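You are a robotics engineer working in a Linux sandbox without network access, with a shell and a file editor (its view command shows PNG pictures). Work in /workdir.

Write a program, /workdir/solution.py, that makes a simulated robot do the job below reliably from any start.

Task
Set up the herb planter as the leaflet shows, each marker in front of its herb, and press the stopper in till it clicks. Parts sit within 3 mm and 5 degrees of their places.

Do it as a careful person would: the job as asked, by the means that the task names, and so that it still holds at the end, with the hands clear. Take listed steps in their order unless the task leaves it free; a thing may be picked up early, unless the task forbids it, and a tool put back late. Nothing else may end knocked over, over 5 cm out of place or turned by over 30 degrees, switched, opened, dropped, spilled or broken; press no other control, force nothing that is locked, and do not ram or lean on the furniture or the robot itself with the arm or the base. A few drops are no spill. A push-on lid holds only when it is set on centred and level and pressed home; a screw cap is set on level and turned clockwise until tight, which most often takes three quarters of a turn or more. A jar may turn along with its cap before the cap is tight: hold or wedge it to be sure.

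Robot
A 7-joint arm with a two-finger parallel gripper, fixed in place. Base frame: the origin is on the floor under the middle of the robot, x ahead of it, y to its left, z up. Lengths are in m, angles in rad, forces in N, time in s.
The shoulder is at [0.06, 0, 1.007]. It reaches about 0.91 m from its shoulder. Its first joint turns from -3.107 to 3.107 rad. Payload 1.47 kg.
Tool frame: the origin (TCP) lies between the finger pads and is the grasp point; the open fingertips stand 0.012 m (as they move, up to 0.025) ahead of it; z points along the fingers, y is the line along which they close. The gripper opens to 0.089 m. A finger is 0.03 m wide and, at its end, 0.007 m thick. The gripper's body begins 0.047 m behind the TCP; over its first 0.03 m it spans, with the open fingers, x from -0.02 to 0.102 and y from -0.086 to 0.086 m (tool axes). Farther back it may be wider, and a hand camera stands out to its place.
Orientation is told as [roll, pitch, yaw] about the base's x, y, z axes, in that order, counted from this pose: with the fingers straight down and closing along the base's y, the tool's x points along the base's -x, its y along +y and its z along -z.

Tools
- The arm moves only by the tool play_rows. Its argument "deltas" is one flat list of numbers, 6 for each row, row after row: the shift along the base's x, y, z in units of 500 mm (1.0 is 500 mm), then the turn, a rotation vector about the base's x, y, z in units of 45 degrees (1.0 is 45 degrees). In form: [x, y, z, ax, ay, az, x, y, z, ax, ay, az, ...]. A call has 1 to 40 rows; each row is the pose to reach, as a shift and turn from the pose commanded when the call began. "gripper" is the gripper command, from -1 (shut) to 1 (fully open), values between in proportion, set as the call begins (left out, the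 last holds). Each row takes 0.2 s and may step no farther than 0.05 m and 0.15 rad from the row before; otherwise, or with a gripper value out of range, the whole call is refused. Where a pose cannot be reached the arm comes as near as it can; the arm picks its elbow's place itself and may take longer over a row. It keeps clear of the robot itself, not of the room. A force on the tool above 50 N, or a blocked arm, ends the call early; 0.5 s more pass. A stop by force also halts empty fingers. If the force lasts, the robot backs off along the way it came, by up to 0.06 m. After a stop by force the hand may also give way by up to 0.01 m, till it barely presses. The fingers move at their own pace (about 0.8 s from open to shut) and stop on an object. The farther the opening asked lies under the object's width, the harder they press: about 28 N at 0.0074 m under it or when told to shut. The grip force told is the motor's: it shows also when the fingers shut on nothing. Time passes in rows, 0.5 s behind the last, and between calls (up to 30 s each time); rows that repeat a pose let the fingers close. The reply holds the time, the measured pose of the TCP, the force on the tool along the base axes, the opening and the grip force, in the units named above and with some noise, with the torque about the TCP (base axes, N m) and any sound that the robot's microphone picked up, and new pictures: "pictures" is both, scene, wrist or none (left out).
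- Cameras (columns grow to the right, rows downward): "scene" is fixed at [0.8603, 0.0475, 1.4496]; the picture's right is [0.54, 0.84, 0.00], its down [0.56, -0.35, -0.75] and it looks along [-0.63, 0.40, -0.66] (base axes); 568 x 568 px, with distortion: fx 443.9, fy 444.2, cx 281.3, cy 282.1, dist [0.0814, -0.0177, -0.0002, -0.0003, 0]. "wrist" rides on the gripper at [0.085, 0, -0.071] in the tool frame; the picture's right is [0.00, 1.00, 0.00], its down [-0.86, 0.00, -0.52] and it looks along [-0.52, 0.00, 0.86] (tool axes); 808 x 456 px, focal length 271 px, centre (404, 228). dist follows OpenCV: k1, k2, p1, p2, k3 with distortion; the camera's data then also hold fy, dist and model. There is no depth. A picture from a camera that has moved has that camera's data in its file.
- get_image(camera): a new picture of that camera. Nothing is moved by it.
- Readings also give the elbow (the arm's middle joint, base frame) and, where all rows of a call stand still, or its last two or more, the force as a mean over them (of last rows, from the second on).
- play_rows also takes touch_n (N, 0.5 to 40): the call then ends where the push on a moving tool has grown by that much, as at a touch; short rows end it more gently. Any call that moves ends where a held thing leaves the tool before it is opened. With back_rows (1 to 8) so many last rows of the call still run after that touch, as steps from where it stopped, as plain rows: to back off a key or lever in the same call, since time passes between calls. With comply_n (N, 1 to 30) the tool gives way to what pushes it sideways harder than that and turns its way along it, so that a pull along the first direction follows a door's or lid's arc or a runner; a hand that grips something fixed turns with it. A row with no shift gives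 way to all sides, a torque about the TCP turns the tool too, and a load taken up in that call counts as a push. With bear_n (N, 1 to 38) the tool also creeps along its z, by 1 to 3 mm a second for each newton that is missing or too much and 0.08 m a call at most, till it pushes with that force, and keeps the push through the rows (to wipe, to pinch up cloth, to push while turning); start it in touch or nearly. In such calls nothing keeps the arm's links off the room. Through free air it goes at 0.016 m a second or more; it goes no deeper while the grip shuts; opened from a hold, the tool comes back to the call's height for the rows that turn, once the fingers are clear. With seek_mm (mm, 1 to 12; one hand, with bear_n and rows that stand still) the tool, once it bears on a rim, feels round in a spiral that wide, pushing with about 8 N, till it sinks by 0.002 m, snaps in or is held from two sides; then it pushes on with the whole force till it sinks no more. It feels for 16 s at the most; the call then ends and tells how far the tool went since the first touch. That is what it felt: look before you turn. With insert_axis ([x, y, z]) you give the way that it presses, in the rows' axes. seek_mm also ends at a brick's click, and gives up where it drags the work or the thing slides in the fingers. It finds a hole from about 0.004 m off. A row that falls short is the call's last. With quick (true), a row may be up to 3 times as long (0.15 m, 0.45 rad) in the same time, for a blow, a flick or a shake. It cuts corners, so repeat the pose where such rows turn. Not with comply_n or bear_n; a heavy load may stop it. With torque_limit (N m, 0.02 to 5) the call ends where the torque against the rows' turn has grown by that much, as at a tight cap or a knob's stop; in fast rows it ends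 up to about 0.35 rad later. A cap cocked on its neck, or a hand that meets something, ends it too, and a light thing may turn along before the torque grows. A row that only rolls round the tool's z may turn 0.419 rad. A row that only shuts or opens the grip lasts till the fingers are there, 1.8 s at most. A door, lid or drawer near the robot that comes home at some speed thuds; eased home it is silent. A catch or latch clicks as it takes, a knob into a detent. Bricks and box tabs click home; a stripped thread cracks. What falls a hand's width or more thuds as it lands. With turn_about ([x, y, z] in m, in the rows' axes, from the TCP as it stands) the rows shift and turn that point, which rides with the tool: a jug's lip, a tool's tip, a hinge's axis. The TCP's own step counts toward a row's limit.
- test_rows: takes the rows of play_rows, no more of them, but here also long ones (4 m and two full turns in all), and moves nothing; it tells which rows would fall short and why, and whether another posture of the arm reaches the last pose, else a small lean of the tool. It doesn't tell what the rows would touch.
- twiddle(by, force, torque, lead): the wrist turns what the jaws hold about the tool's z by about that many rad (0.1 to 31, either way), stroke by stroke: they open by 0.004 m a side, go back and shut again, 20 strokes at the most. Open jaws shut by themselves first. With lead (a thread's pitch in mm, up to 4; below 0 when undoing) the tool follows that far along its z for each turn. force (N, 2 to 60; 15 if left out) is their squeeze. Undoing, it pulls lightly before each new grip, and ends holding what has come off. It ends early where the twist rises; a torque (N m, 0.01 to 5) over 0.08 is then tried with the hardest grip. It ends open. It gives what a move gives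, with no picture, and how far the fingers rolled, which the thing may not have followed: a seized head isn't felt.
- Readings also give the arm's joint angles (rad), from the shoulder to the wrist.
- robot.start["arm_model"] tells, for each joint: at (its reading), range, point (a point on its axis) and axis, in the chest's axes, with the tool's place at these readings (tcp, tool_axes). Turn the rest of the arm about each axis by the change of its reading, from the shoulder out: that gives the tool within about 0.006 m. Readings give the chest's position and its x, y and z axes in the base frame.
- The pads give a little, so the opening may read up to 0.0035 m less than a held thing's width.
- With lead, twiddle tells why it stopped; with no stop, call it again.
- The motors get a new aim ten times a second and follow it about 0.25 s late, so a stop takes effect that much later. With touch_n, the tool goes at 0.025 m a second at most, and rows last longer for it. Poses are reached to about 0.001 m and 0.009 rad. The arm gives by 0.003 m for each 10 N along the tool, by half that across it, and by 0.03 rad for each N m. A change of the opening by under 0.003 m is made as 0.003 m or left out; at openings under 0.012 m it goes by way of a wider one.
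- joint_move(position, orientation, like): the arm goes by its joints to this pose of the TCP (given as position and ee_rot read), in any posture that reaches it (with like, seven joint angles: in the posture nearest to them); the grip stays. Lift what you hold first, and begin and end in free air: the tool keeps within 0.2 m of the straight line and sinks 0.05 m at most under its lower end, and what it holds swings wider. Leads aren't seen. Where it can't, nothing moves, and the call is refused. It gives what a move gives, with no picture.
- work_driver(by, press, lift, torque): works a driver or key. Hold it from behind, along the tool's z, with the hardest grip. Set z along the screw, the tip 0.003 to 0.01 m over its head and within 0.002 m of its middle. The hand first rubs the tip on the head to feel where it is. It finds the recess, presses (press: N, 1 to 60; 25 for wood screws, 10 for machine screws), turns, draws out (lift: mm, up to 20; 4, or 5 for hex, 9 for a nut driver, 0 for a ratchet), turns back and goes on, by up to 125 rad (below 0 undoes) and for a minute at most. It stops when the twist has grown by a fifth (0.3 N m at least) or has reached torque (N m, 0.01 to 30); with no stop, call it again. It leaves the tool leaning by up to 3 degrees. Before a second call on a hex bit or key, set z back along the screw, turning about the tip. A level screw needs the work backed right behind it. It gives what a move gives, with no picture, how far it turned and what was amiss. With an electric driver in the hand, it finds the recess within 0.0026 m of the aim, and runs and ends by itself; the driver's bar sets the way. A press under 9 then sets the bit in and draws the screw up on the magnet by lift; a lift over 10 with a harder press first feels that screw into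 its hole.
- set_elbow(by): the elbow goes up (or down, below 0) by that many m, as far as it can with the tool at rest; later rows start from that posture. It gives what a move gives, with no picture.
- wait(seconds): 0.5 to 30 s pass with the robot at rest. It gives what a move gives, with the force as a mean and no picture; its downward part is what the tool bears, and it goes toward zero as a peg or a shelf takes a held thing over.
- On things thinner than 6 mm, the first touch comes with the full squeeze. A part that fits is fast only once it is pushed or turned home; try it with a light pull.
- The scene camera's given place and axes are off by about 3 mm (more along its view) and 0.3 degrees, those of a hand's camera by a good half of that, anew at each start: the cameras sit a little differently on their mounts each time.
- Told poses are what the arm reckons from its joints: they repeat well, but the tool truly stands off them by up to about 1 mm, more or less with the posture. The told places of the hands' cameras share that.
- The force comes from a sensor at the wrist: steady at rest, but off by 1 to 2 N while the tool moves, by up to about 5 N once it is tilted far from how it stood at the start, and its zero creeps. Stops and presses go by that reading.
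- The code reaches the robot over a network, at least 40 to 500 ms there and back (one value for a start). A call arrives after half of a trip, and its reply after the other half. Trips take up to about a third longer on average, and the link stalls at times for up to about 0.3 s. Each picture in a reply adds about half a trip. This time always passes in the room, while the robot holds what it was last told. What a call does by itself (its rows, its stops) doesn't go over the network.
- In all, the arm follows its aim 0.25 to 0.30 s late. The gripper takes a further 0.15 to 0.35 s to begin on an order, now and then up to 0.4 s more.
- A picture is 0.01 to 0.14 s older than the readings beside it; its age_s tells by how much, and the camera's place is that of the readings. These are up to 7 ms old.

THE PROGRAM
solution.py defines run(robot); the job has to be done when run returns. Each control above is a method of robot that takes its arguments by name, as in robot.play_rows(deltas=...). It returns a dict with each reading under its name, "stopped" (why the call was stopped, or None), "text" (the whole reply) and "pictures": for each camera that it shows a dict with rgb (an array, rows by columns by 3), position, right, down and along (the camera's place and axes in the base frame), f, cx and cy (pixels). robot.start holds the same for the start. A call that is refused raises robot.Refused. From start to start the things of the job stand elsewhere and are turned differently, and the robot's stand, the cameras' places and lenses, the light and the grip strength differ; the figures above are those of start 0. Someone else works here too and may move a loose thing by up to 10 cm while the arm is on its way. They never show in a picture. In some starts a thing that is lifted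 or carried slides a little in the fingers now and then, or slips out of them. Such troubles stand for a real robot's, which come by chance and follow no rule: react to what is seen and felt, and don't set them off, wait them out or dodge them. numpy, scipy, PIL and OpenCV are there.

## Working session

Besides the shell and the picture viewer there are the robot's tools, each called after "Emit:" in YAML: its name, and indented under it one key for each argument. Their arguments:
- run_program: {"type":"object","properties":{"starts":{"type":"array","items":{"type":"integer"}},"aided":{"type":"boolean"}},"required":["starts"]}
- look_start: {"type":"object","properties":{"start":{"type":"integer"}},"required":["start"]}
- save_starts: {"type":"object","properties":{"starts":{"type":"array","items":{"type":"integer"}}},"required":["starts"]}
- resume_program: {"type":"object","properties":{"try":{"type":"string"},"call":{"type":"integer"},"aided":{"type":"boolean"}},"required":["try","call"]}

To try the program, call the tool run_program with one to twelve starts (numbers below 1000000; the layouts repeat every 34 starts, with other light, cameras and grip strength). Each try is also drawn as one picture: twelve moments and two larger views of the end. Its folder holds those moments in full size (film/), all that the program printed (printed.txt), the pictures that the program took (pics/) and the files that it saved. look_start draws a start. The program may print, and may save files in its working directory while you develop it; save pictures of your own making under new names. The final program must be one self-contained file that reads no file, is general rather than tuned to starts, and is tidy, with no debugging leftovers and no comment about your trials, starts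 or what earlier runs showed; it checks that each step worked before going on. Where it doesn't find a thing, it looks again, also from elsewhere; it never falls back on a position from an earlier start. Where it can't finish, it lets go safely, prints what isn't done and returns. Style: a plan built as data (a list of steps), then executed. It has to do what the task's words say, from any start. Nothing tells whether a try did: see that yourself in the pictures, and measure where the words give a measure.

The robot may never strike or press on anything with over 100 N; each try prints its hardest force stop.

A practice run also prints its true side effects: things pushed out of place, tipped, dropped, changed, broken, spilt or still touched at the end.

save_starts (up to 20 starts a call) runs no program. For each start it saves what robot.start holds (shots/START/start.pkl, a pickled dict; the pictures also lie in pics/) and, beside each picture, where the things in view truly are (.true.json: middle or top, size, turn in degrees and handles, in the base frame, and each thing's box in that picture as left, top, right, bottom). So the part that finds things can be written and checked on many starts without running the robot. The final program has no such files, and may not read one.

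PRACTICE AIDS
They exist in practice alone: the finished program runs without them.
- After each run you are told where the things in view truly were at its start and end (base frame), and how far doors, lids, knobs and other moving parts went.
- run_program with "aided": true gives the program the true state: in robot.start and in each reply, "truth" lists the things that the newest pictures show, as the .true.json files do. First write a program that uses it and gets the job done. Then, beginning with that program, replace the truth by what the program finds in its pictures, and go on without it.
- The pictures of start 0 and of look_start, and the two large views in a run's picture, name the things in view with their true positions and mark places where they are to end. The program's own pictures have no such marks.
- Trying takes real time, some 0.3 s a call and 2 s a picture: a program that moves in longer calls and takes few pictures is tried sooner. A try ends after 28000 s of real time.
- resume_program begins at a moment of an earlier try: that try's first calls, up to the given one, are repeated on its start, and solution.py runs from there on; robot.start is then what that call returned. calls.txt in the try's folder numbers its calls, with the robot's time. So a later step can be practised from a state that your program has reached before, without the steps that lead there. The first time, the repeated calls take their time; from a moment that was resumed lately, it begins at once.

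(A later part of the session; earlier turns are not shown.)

View /workdir/tmp/w0.png

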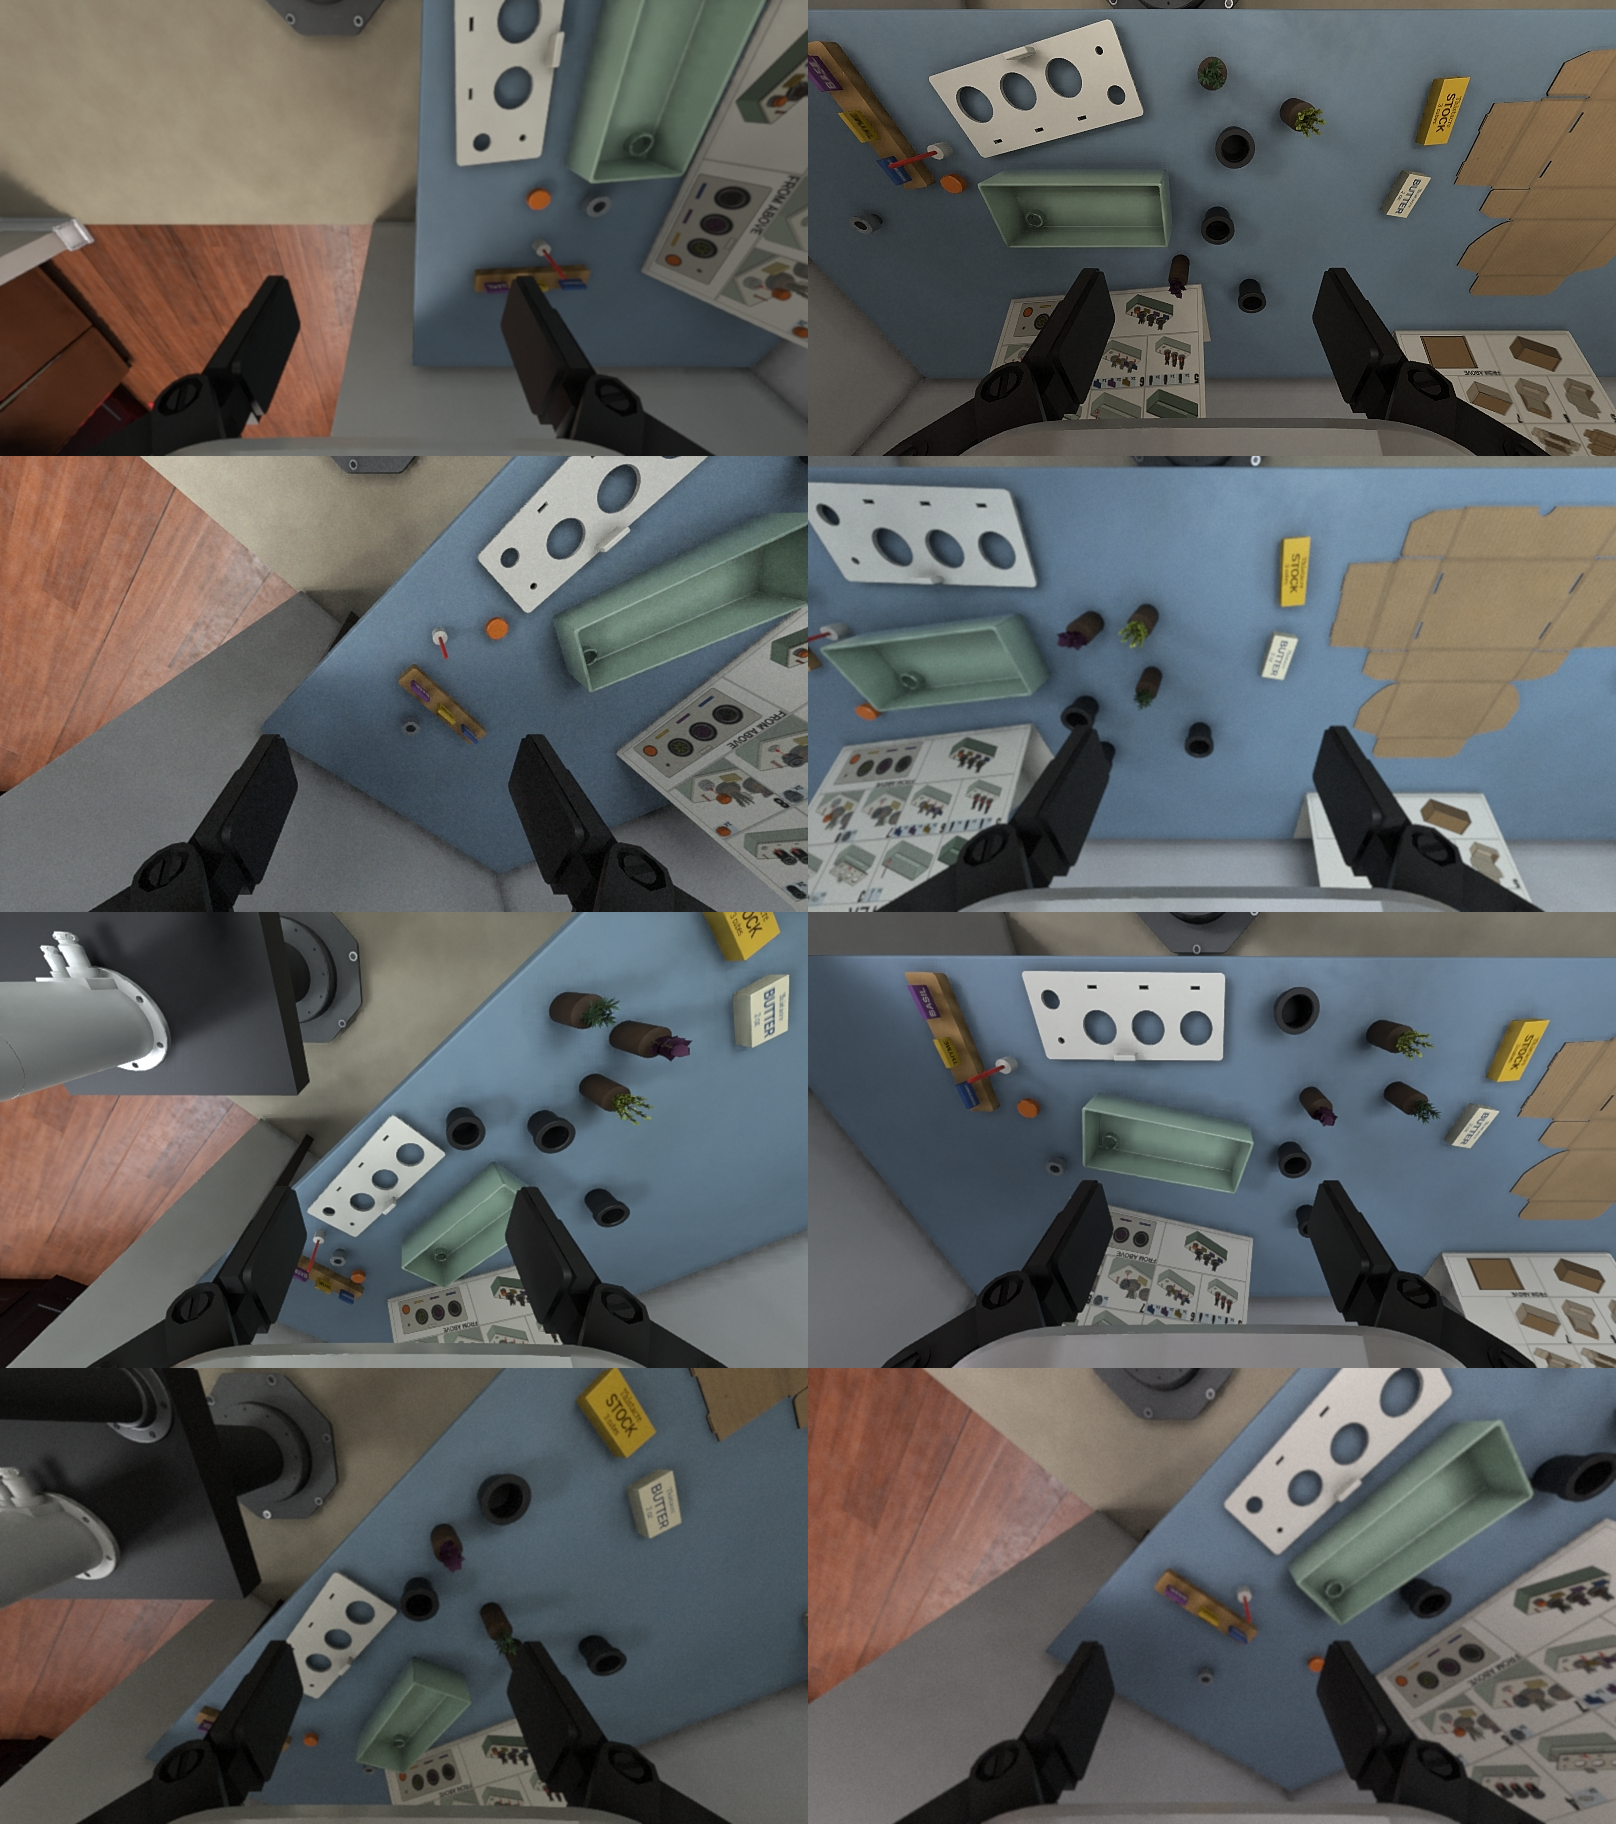

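```bash
cd /workdir; mkdir -p dev; cat > dev/base.py <<'E'
import numpy as np, cv2, pickle
from scipy.spatial.transform import Rotation as Rot
R0=np.diag([-1.,1,-1])
def Rof(e): return Rot.from_euler('xyz',e).as_matrix()@R0
def Ryaw(y,tilt=0): return Rot.from_euler('z',y).as_matrix()@Rot.from_euler('y',tilt).as_matrix()@R0
class Arm:
    def __init__(s,robot):
        s.r=robot; s.last=robot.start
        s.p=np.array(robot.start['position'],float); s.R=Rof(robot.start['ee_rot']); s.n=0
    def go(s,p=None,R=None,step=0.04,astep=0.14,hold=0,**kw):
        p=s.p if p is None else np.array(p,float); R=s.R if R is None else R
        d=p-s.p; w=Rot.from_matrix(R@s.R.T).as_rotvec()
        n=max(1,int(np.ceil(max(np.linalg.norm(d)/step,np.linalg.norm(w)/astep))))
        rows=[np.r_[d*k/n/0.5,w*k/n/(np.pi/4)] for k in range(1,n+1)]
        rows+= [rows[-1]]*hold
        r=s.r.play_rows(deltas=[float(x) for x in np.concatenate(rows)],**kw)
        s.last=r
        if r['stopped']:
            print('STOP',r['text'])
            s.p=np.array(r['position']); s.R=Rof(r['ee_rot'])
        else:
            s.p=p; s.R=R
        return r
    def snap(s,name,cam='wrist'):
        r=s.r.get_image(camera=cam)
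        pickle.dump(dict(r),open(name+'.pkl','wb'))
        return r
    def look(s,target,yaw,dist,elev=90,name=None):
        # camera looks at target; elev in deg from horizontal
        tilt=np.radians(elev-90)+np.arcsin(0.5166)
        R=Ryaw(yaw,tilt)
        al=R@np.array([-0.5166,0,0.8562])
        c=np.array(target)-al*dist
        p=c-R@np.array([0.085,0,-0.071])
        r=s.go(p,R,hold=1)
        print(name,np.round(p,3),r['position'],r['joint angles'])
        if name: return s.snap(name)
E
cat dev/base.py > solution.py; cat >> solution.py <<'E'
def run(robot):
    a=Arm(robot)
    yaw=np.radians(-74+90); c=np.array([0.766,0.042,0.873])
    u=np.array([np.cos(yaw),np.sin(yaw),0]); v=np.array([-u[1],u[0],0])
    a.go([0.45,-0.05,1.1])
    a.look(c,yaw,0.30,35,'L0')
    print(a.last['text'])
    k=0
    for dz in (0.06,-0.05):
        for dv in (0.12,0,-0.12):
            k+=1
            a.look(c+v*dv+np.array([0,0,dz])+u*(dz*0.5),yaw,0.19,35,'L%d'%k)
E
```

```text
(no output)
```

Emit:
run_program:
  starts: [26]
  aided: true

```text
start 26: the program ran to its end; ended at 14 s after 15 calls; force stops 0; side effects: none; picture: runs/004_start26/film.png
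truly, at the start (base frame, m): green herb planter middle [0.523, 0.092, 0.772], turned -90.0 degrees; water level float middle [0.26, -0.029, 0.784], turned -66.0 degrees; planter deck middle [0.377, 0.117, 0.757], turned -94.0 degrees; planting cup middle [0.33, 0.401, 0.766], turned 157.0 degrees; rosemary seedling middle [0.613, 0.447, 0.791], turned -158.0 degrees; rosemary marker middle [0.458, -0.146, 0.762], turned 0.0 degrees; planting cup middle [0.43, 0.48, 0.766], turned -77.0 degrees; purple basil seedling middle [0.455, 0.358, 0.791], turned -104.0 degrees; basil marker middle [0.326, -0.147, 0.762], turned 0.0 degrees; planting cup middle [0.611, 0.326, 0.766], turned 57.0 degrees; golden thyme seedling middle [0.347, 0.486, 0.791], turned 55.0 degrees; thyme marker middle [0.392, -0.147, 0.762], turned 0.0 degrees; filler neck middle [0.579, -0.23, 0.752], turned -77.0 degrees; filler stopper middle [0.374, -0.053, 0.749], turned -88.0 degrees; marker holder middle [0.392, -0.147, 0.749], turned -90.0 degrees; leaflet middle [0.766, 0.042, 0.873], turned -74.0 degrees
truly, at the end (base frame, m): green herb planter middle [0.523, 0.092, 0.772], turned -90.0 degrees; water level float middle [0.26, -0.029, 0.784], turned -66.0 degrees; planter deck middle [0.377, 0.117, 0.757], turned -94.0 degrees; planting cup middle [0.33, 0.401, 0.766], turned 157.0 degrees; rosemary seedling middle [0.613, 0.447, 0.791], turned -158.0 degrees; rosemary marker middle [0.458, -0.146, 0.762], turned 0.0 degrees; planting cup middle [0.43, 0.48, 0.766], turned -77.0 degrees; purple basil seedling middle [0.455, 0.358, 0.791], turned -104.0 degrees; basil marker middle [0.326, -0.147, 0.762], turned 0.0 degrees; planting cup middle [0.611, 0.326, 0.766], turned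 57.0 degrees; golden thyme seedling middle [0.347, 0.486, 0.791], turned 55.0 degrees; thyme marker middle [0.392, -0.147, 0.762], turned 0.0 degrees; filler neck middle [0.579, -0.23, 0.752], turned -77.0 degrees; filler stopper middle [0.374, -0.053, 0.749], turned -88.0 degrees; leaflet middle [0.766, 0.042, 0.873], turned -74.0 degrees; marker holder middle [0.392, -0.147, 0.749], turned -90.0 degrees
L0 [0.632 0.004 1.015] [0.632, 0.0038, 1.0148] [-1.838, -0.71, 1.475, 1.909, 1.061, 1.117, 2.19]
time: 3.1
position: [0.632, 0.0038, 1.0148]
ee_rot: [0.0, -0.412, 0.279]
force: [0.3, 0.0, 0.4]
ft_torque: [0.01, 0.06, 0.0]
gripper_width: 0.0888
grasp_force: 0.1
joint angles: [-1.838, -0.71, 1.475, 1.909, 1.061, 1.117, 2.19]
elbow: [0.1601, 0.1668, 1.232]
joints allow a turn about the tool's z of: [0.873, -5.585]
chest position: [-0.0, -0.0001, 1.0071]
chest axes: [[1.0, 0.0, 0.0], [0.0, 1.0, 0.0], [0.0, 0.0, 1.0]]
L1 [0.715 0.152 1.011] [0.7147, 0.1525, 1.0105] [-2.004, -0.888, 1.723, 1.494, 1.11, 1.157, 2.529]
L2 [0.748 0.037 1.011] [0.7473, 0.0363, 1.0112] [-2.293, -0.887, 1.792, 1.391, 1.145, 1.213, 2.36]
L3 [ 0.781 -0.079  1.011] [0.7809, -0.079, 1.0109] [-2.677, -0.958, 1.892, 1.117, 1.201, 1.318, 2.269]
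L4 [0.662 0.137 0.901] [0.6616, 0.137, 0.9011] [-1.817, -0.916, 1.761, 1.881, 1.285, 0.929, 2.325]
L5 [0.695 0.022 0.901] [0.6949, 0.0213, 0.9016] [-2.119, -0.908, 1.817, 1.787, 1.306, 0.997, 2.128]
L6 [ 0.728 -0.094  0.901] [0.7282, -0.0944, 0.901] [-2.475, -0.963, 1.894, 1.578, 1.326, 1.101, 2.0]
```

```bash
cd /workdir; ls runs/004_start26 runs/004_start26/pics; python3 -c "
import cv2,pickle,numpy as np
ims=[pickle.load(open(f'runs/004_start26/L{i}.pkl','rb'))['pictures']['wrist']['rgb'][:,:,::-1] for i in range(7)]
cv2.imwrite('tmp/a.png',np.vstack([np.hstack([ims[1],ims[3]]),np.hstack([ims[4],ims[6]]),np.hstack([ims[0],ims[2]])]))
"
```

```text
runs/004_start26:
L0.pkl
L1.pkl
L2.pkl
L3.pkl
L4.pkl
L5.pkl
L6.pkl
calls.txt
film
film.png
pics
printed.txt
solution.py

runs/004_start26/pics:
000_scene.json
000_scene.png
000_wrist.json
000_wrist.png
003_wrist.json
003_wrist.png
006_wrist.json
006_wrist.png
008_wrist.json
008_wrist.png
010_wrist.json
010_wrist.png
013_wrist.json
013_wrist.png
015_wrist.json
015_wrist.png
017_wrist.json
017_wrist.png
```

View /workdir/tmp/a.png

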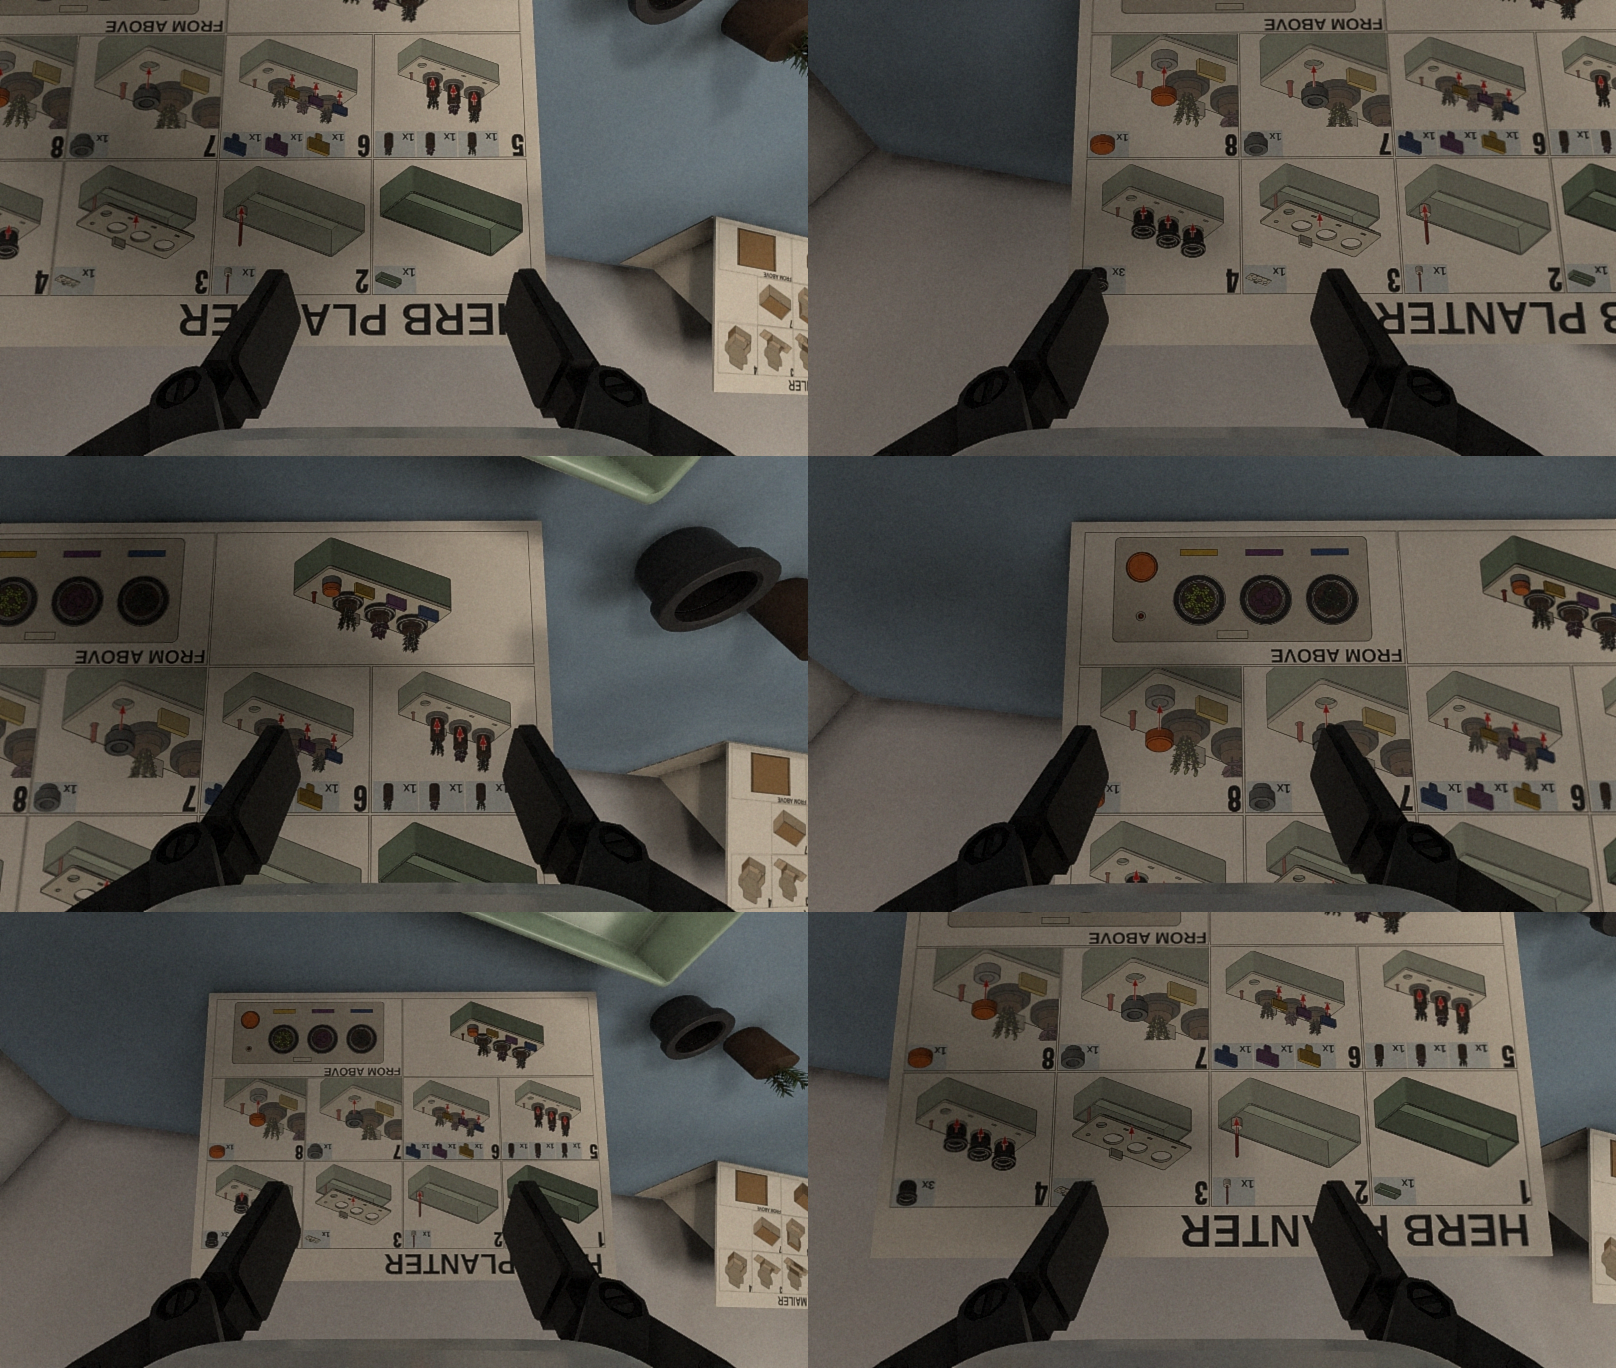

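View /workdir/runs/003_start7/pics/000_scene.png

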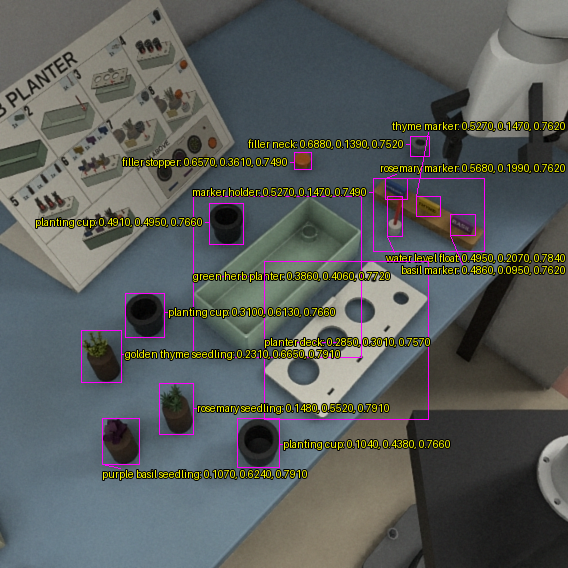

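```bash
cd /workdir; python3 -c "
import cv2,pickle,numpy as np
ims=[pickle.load(open(f'runs/004_start26/L{i}.pkl','rb'))['pictures']['wrist']['rgb'][:,:,::-1] for i in range(7)]
a=ims[2][30:300,90:730][::-1,::-1]; b=ims[6][60:360,260:808][::-1,::-1]
a=cv2.resize(a,None,fx=2.6,fy=2.6,interpolation=cv2.INTER_CUBIC); b=cv2.resize(b,(a.shape[1],int(b.shape[0]*a.shape[1]/b.shape[1])),interpolation=cv2.INTER_CUBIC)
cv2.imwrite('tmp/a.png',np.clip(np.vstack([a,b])*1.6,0,255).astype(np.uint8))
"
```

```text
(no output)
```

View /workdir/tmp/a.png

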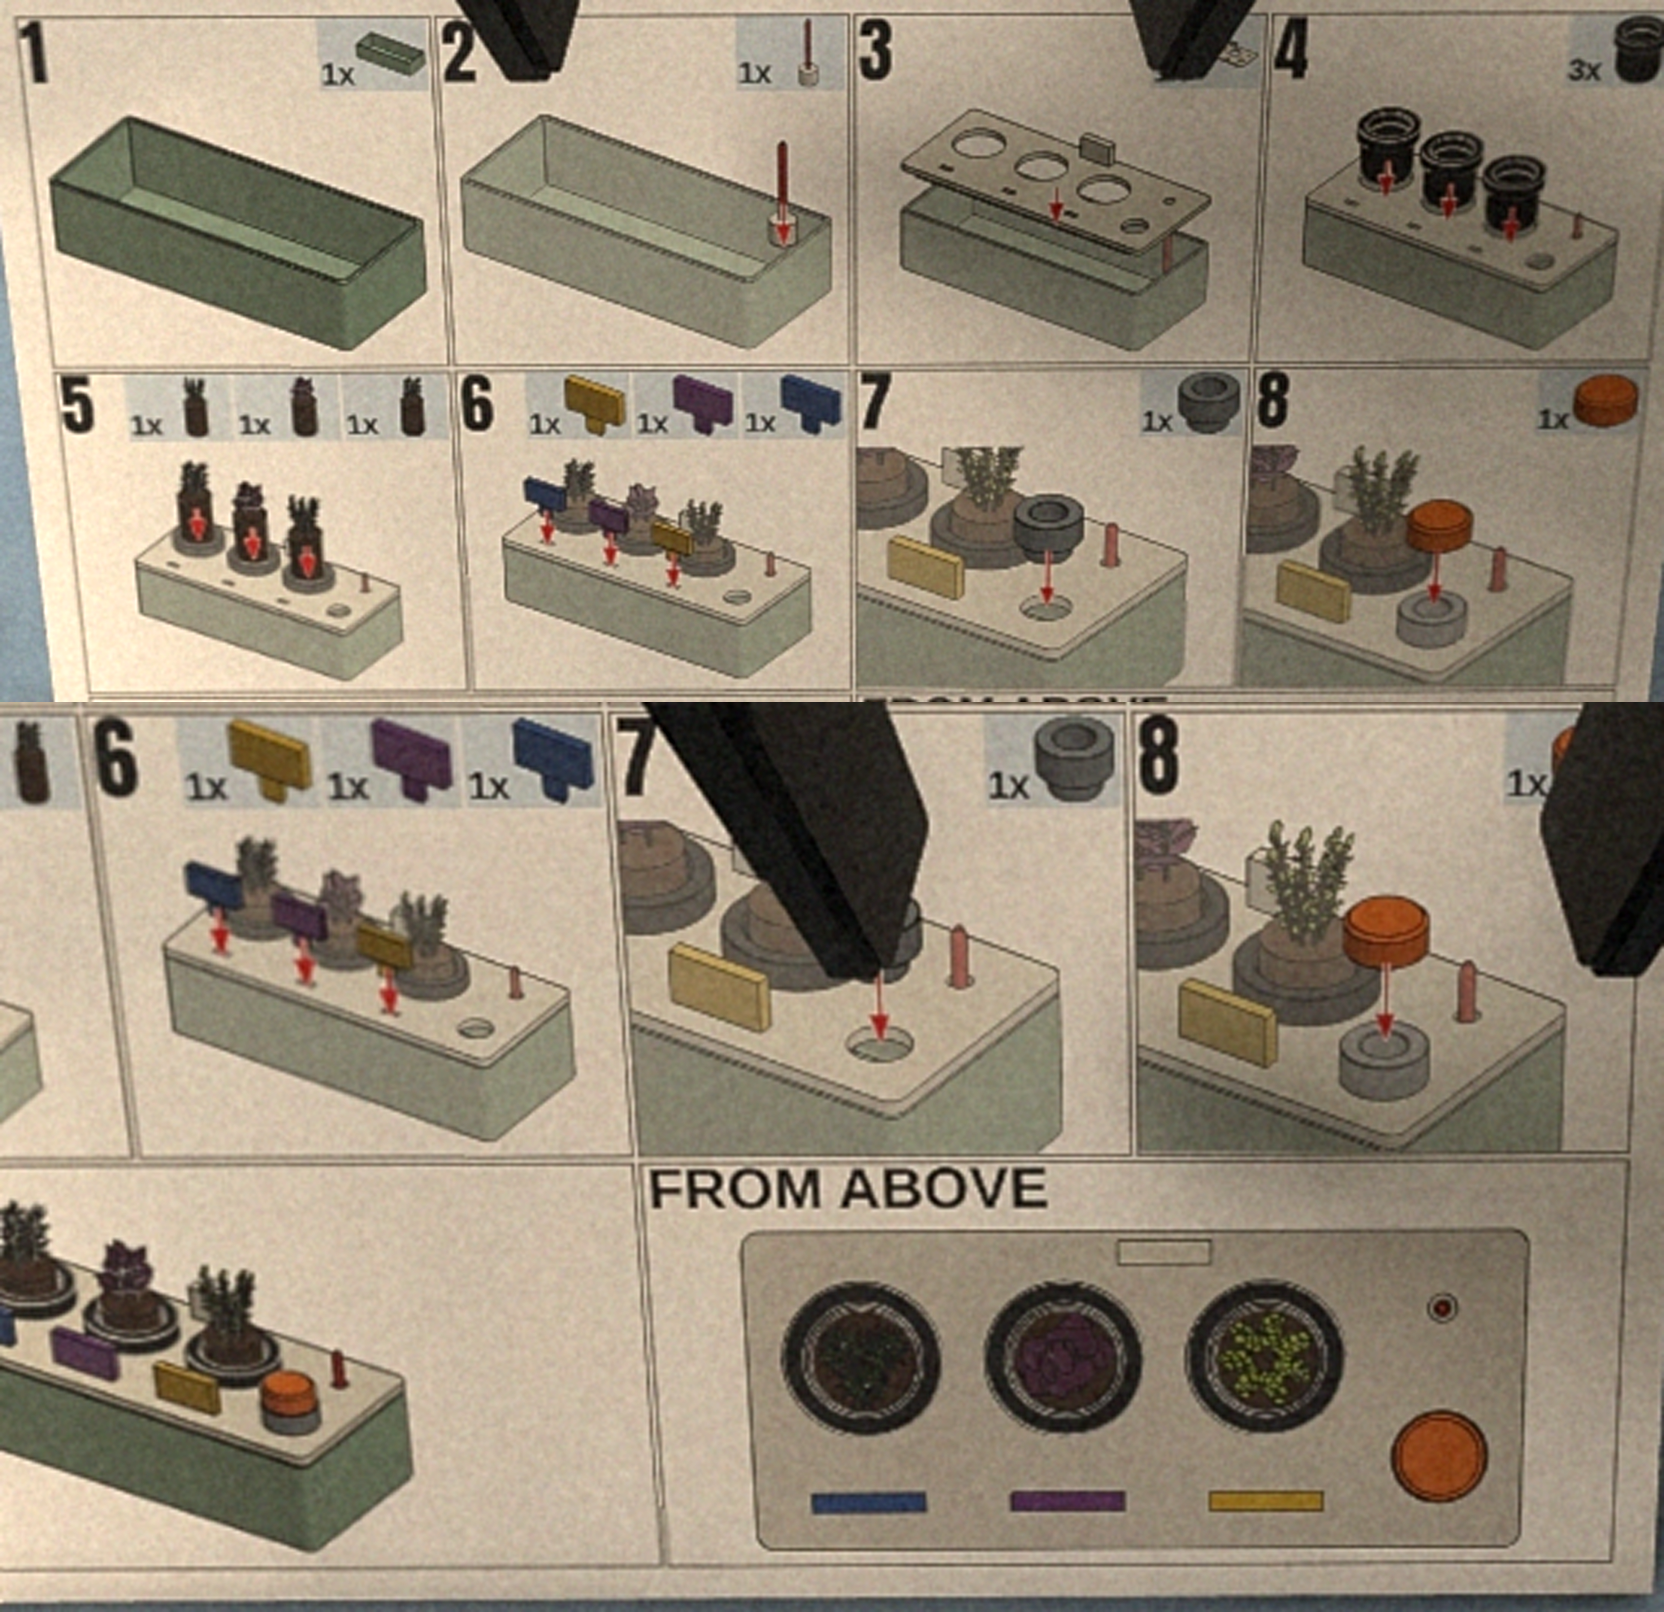

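```bash
cd /workdir; cat > dev/cam.py <<'E'
import numpy as np, cv2, pickle, json
def project(c,P):
    P=np.asarray(P,float)-c['position']
    z=P@c['along']; x=P@c['right']/z; y=P@c['down']/z
    if 'dist' in c:
        k1,k2,p1,p2,k3=c['dist']; r2=x*x+y*y; g=1+k1*r2+k2*r2*r2+k3*r2**3
        x,y=x*g+2*p1*x*y+p2*(r2+2*x*x), y*g+p1*(r2+2*y*y)+2*p2*x*y
    return np.stack([c['cx']+c['f']*x,c['cy']+c.get('fy',c['f'])*y],-1)
def truth(i):
    return json.load(open(f'/workdir/shots/{i}/pics/000_scene.true.json'))['things']
def start(i): return pickle.load(open(f'/workdir/shots/{i}/start.pkl','rb'))
E
python3 - <<'E'
import sys; sys.path.insert(0,'/workdir/dev')
from cam import *
out=[]
for i in range(34):
    s=start(i); T=truth(i); pl=T[0]; c=np.array(pl['centre'])
    hold=[t for t in T if t['name']=='planter deck'][0]
    # direction away from deck
    best=None
    cam=s['pictures']['scene']
    d=c-np.array(hold['centre']); d[2]=0; d/=np.linalg.norm(d)
    v=np.array([d[1],-d[0],0])
    up=d*0.55+np.array([0,0,0.83])
    u,w=np.meshgrid(np.linspace(-0.15,0.35,280),np.linspace(0.2,-0.06,150))
    P=c+d*0.17+np.array([0,0,-0.03])+u[...,None]*v+w[...,None]*up
    uv=project(cam,P).astype(np.float32)
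    im=cv2.remap(cam['rgb'],uv[...,0],uv[...,1],cv2.INTER_CUBIC)[:,:,::-1].copy()
    im=np.clip(im*(200/np.percentile(im,97)),0,255).astype(np.uint8)
    cv2.putText(im,str(i),(2,14),0,0.5,(0,0,255),1)
    out.append(im)
while len(out)%6: out.append(out[0]*0)
cv2.imwrite('/workdir/tmp/a.png',np.vstack([np.hstack(out[r*6:r*6+6]) for r in range(6)]))
E
```

```text
(no output)
```

View /workdir/tmp/a.png

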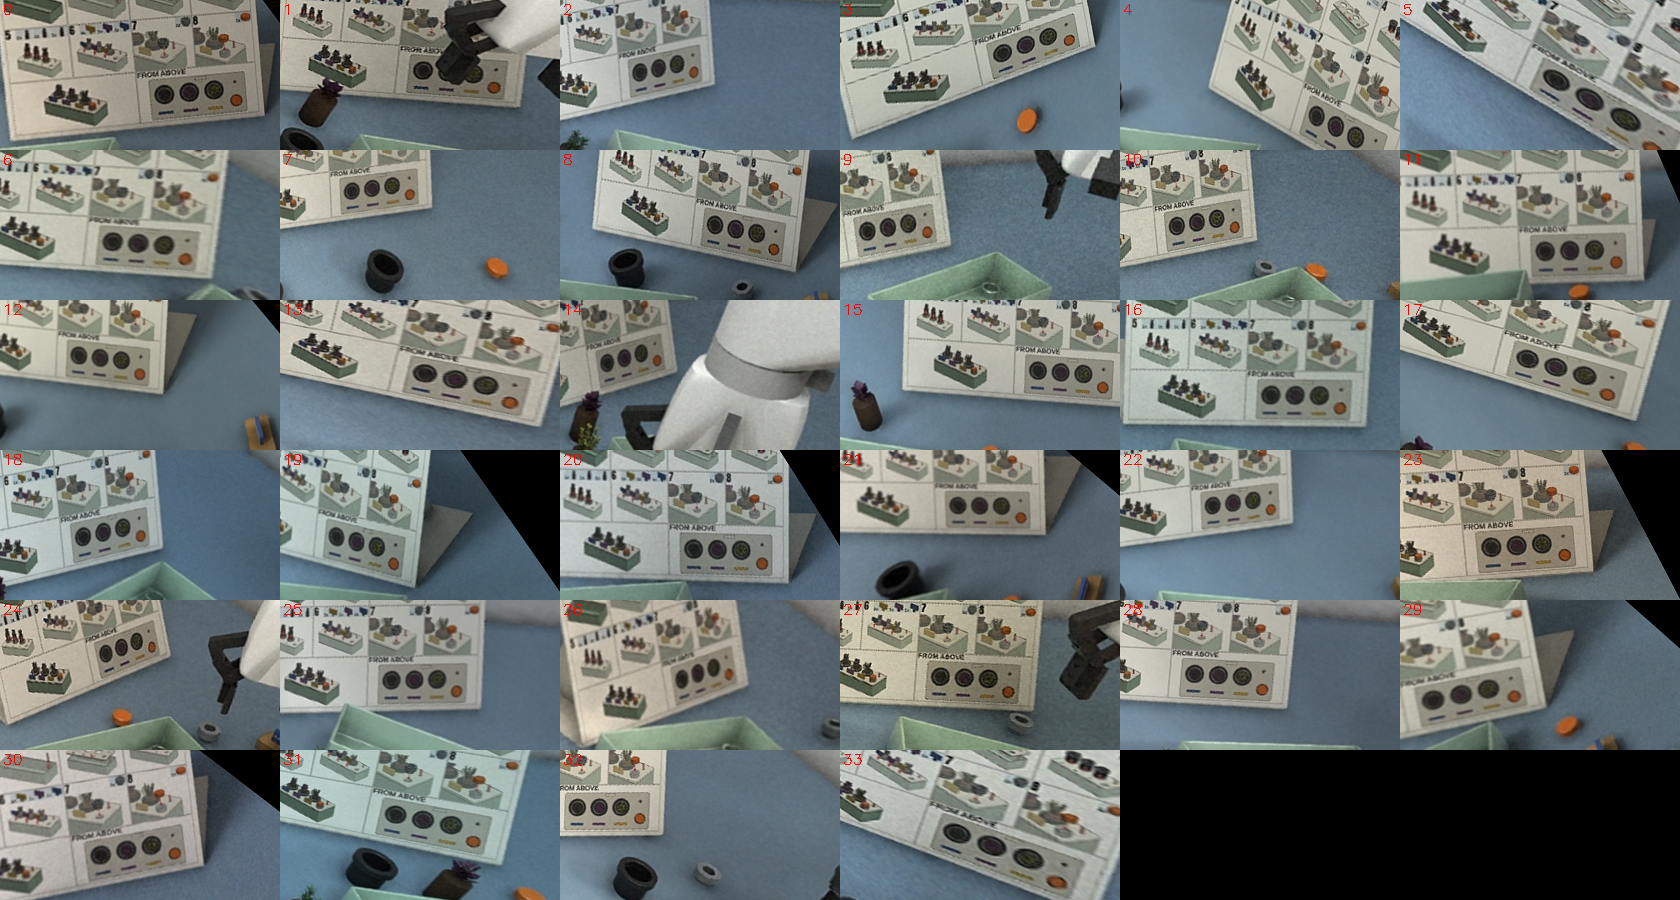

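```bash
cd /workdir; cat dev/base.py > solution.py; cat >> solution.py <<'E'
def run(robot):
    a=Arm(robot)
    T={}
    for t in robot.start['truth']: T.setdefault(t['name'],[]).append(t)
    print(type(robot.start['truth']))
    def c(n,i=0): return np.array(T[n][i]['centre'])
    a.go([0.4,0.25,1.05])
    a.go(None,Ryaw(-0.8)); a.go(None,Ryaw(-1.6))
    d=c('planter deck'); d[2]=0.75
    az=np.arctan2(d[1],d[0]-0.06)
    k=0
    def L(n,t,yaw,dist,el):
        a.look(t,yaw,dist,el,n)
    for y in (-0.6,-1.57,-2.4,-3.14,-3.9,-4.7,-5.5):
        k+=1; L('deck%d'%k,d,az+y,0.2,90)
    for y in (-4.7,-3.9,-3.14,-2.4,-1.57,-0.6):
        k+=1; L('deck%d'%k,d,az+y,0.3,59)
    d=c('green herb planter')
    k=0
    for y in (-0.6,-1.57,-2.4,-3.14,-3.9,-4.7):
        k+=1; L('pl%d'%k,d,az+y,0.22,90)
    for y in (-4.7,-3.9,-2.4,-1.57,-0.6):
        k+=1; L('pl%d'%k,d,az+y,0.3,62)
    for n,key,i in (('float','water level float',0),('stop','filler stopper',0),('neck','filler neck',0),('mark','thyme marker',0),('cup','planting cup',0),('ros','rosemary seedling',0),('bas','purple basil seedling',0),('thy','golden thyme seedling',0)):
        d=c(key,i); az=np.arctan2(d[1],d[0]-0.06); top=T[key][i]['foot_top_z'][1]
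        a.go([a.p[0],a.p[1],0.97]); a.go([d[0],d[1],0.97],Ryaw(az-1.57))
        L(n+'1',[d[0],d[1],top],az-1.57,0.15 if top>0.8 else 0.2-(top-0.76),90)
        a.go([d[0],d[1],0.9],Ryaw(az-1.57))
        L(n+'2',d,az-1.57,0.22,55)
        a.go([d[0],d[1],0.9],Ryaw(az-1.57))
        a.go([d[0],d[1],0.9],Ryaw(az-0.4))
        L(n+'3',d+[0,0,0.02],az-0.4,0.24,40)
        a.go([d[0],d[1],0.9],Ryaw(az-0.4))
E
```

```text
(no output)
```

Emit:
run_program:
  starts: [2]
  aided: true

```text
start 2: the program ran to its end; ended at 171 s after 147 calls; force stops 0; side effects: none; picture: runs/005_start2/film.png
truly, at the start (base frame, m): green herb planter middle [0.464, 0.469, 0.772], turned -60.0 degrees; water level float middle [0.51, 0.154, 0.784], turned -23.0 degrees; planter deck middle [0.336, 0.328, 0.757], turned -42.0 degrees; planting cup middle [0.291, 0.804, 0.766], turned -36.0 degrees; rosemary seedling middle [0.354, 0.643, 0.791], turned -114.0 degrees; rosemary marker middle [0.693, 0.22, 0.762], turned 45.0 degrees; planting cup middle [0.155, 0.569, 0.766], turned -141.0 degrees; purple basil seedling middle [0.148, 0.675, 0.791], turned 36.0 degrees; basil marker middle [0.599, 0.127, 0.762], turned 45.0 degrees; planting cup middle [0.279, 0.574, 0.766], turned 127.0 degrees; golden thyme seedling middle [0.063, 0.579, 0.791], turned -3.0 degrees; thyme marker middle [0.646, 0.173, 0.762], turned 45.0 degrees; filler neck middle [0.684, 0.112, 0.752], turned -144.0 degrees; filler stopper middle [0.497, 0.24, 0.749], turned 40.0 degrees; marker holder middle [0.646, 0.173, 0.749], turned -45.0 degrees
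truly, at the end (base frame, m): green herb planter middle [0.464, 0.469, 0.772], turned -60.0 degrees; planter deck middle [0.336, 0.328, 0.757], turned -42.0 degrees; planting cup middle [0.291, 0.804, 0.766], turned -36.0 degrees; rosemary seedling middle [0.354, 0.643, 0.791], turned -114.0 degrees; rosemary marker middle [0.693, 0.22, 0.762], turned 45.0 degrees; planting cup middle [0.155, 0.569, 0.766], turned -141.0 degrees; purple basil seedling middle [0.148, 0.675, 0.791], turned 36.0 degrees; planting cup middle [0.279, 0.574, 0.766], turned 127.0 degrees; golden thyme seedling middle [0.063, 0.579, 0.791], turned -3.0 degrees; stock carton middle [-0.014, 0.707, 0.751], turned 50.0 degrees
9, -0.45]
force: [0.1, -0.2, 0.9]
ft_torque: [-0.06, 0.02, 0.0]
gripper_width: 0.0888
grasp_force: 0.1
joint angles: [-0.684, 1.244, 1.264, 0.862, 2.8, -1.346, 0.586]
elbow: [0.311, -0.1398, 1.0861]
out of reach, approached as far as the arm can: row 4 (row 4: joint 6 at its end (1 is at the shoulder); short by 0.009 m and 0.035 rad)
joints allow a turn about the tool's z of: [2.443, -4.014]
the wrist leant on something, up to 32 N
chest position: [-0.0001, 0.0, 1.007]
chest axes: [[1.0, 0.0, 0.0], [0.0, 1.0, 0.0], [0.0, 0.0, 1.0]]
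hardest press of base, trunk or arm so far: 32 N
stops so far: 1
stopped in row 4: the arm was blocked; the commanded pose is now the measured one
neck1 [0.69  0.076 0.855] [0.6168, 0.0107, 0.9342] [-0.684, 1.244, 1.264, 0.862, 2.8, -1.346, 0.586]
neck2 [0.678 0.148 0.867] [0.6464, 0.1025, 0.8824] [-0.25, 1.093, 0.942, 0.859, 2.527, -1.218, 1.403]
neck3 [0.606 0.13  0.887] [0.5743, 0.0847, 0.9019] [-0.77, 0.527, 1.107, 1.848, 2.608, -0.565, 1.508]
mark1 [0.656 0.138 0.855] [0.6232, 0.0933, 0.8128] [-0.654, 1.169, 1.169, 1.347, 2.499, -0.855, 2.525]
mark2 [0.636 0.208 0.877] [0.6028, 0.1634, 0.8339] [0.059, 0.716, 0.553, 1.539, 2.316, -0.778, 3.067]
mark3 [0.566 0.182 0.897] [0.5331, 0.1373, 0.854] [-0.716, 0.513, 1.143, 2.051, 2.449, -0.419, 1.686]
cup1 [0.326 0.794 0.855] [0.3723, 0.5636, 0.898] [0.771, 1.339, 1.595, 0.545, 1.73, -1.408, 2.393]
cup2 [0.256 0.814 0.881] [0.3029, 0.583, 0.9239] [0.939, 1.182, 1.257, 1.031, 1.424, -1.504, 2.885]
cup3 [0.24  0.741 0.901] [0.2873, 0.5099, 0.9439] [-0.054, 1.161, 1.759, 2.199, 1.286, -0.925, 2.168]
ros1 [0.387 0.628 0.887] [0.4334, 0.3966, 0.9301] [-0.007, 0.941, 1.396, 1.487, 2.194, -1.107, 2.613]
ros2 [0.321 0.658 0.906] [0.3669, 0.4272, 0.949] [0.691, 0.469, 0.738, 1.773, 2.028, -1.019, 3.056]
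ros3 [0.295 0.589 0.926] [0.341, 0.3576, 0.9682] [-1.091, 0.497, 2.103, 2.354, 2.468, -0.253, 1.339]
bas1 [0.184 0.67  0.887] [0.2303, 0.4391, 0.9302] [0.147, 0.543, 1.312, 1.85, 2.567, -0.824, 2.566]
bas2 [0.112 0.68  0.906] [0.1582, 0.4484, 0.949] [1.756, 0.237, -0.009, 1.97, 2.32, -0.88, 3.067]
bas3 [0.107 0.606 0.926] [0.1539, 0.3751, 0.968] [0.976, -0.548, 0.564, 2.639, 2.714, -0.119, 2.124]
thy1 [0.099 0.579 0.887] [0.1667, 0.3707, 0.9291] [0.087, 0.164, 1.258, 2.056, 3.004, -0.801, 2.4]
thy2 [0.026 0.579 0.906] [0.1305, 0.371, 0.9419] [2.96, 0.168, -1.215, 2.178, 2.581, -0.826, 3.058]
thy3 [0.031 0.505 0.926] [0.1356, 0.2971, 0.961] [2.21, -1.016, -0.419, 2.915, 1.995, -0.654, 2.325]
```

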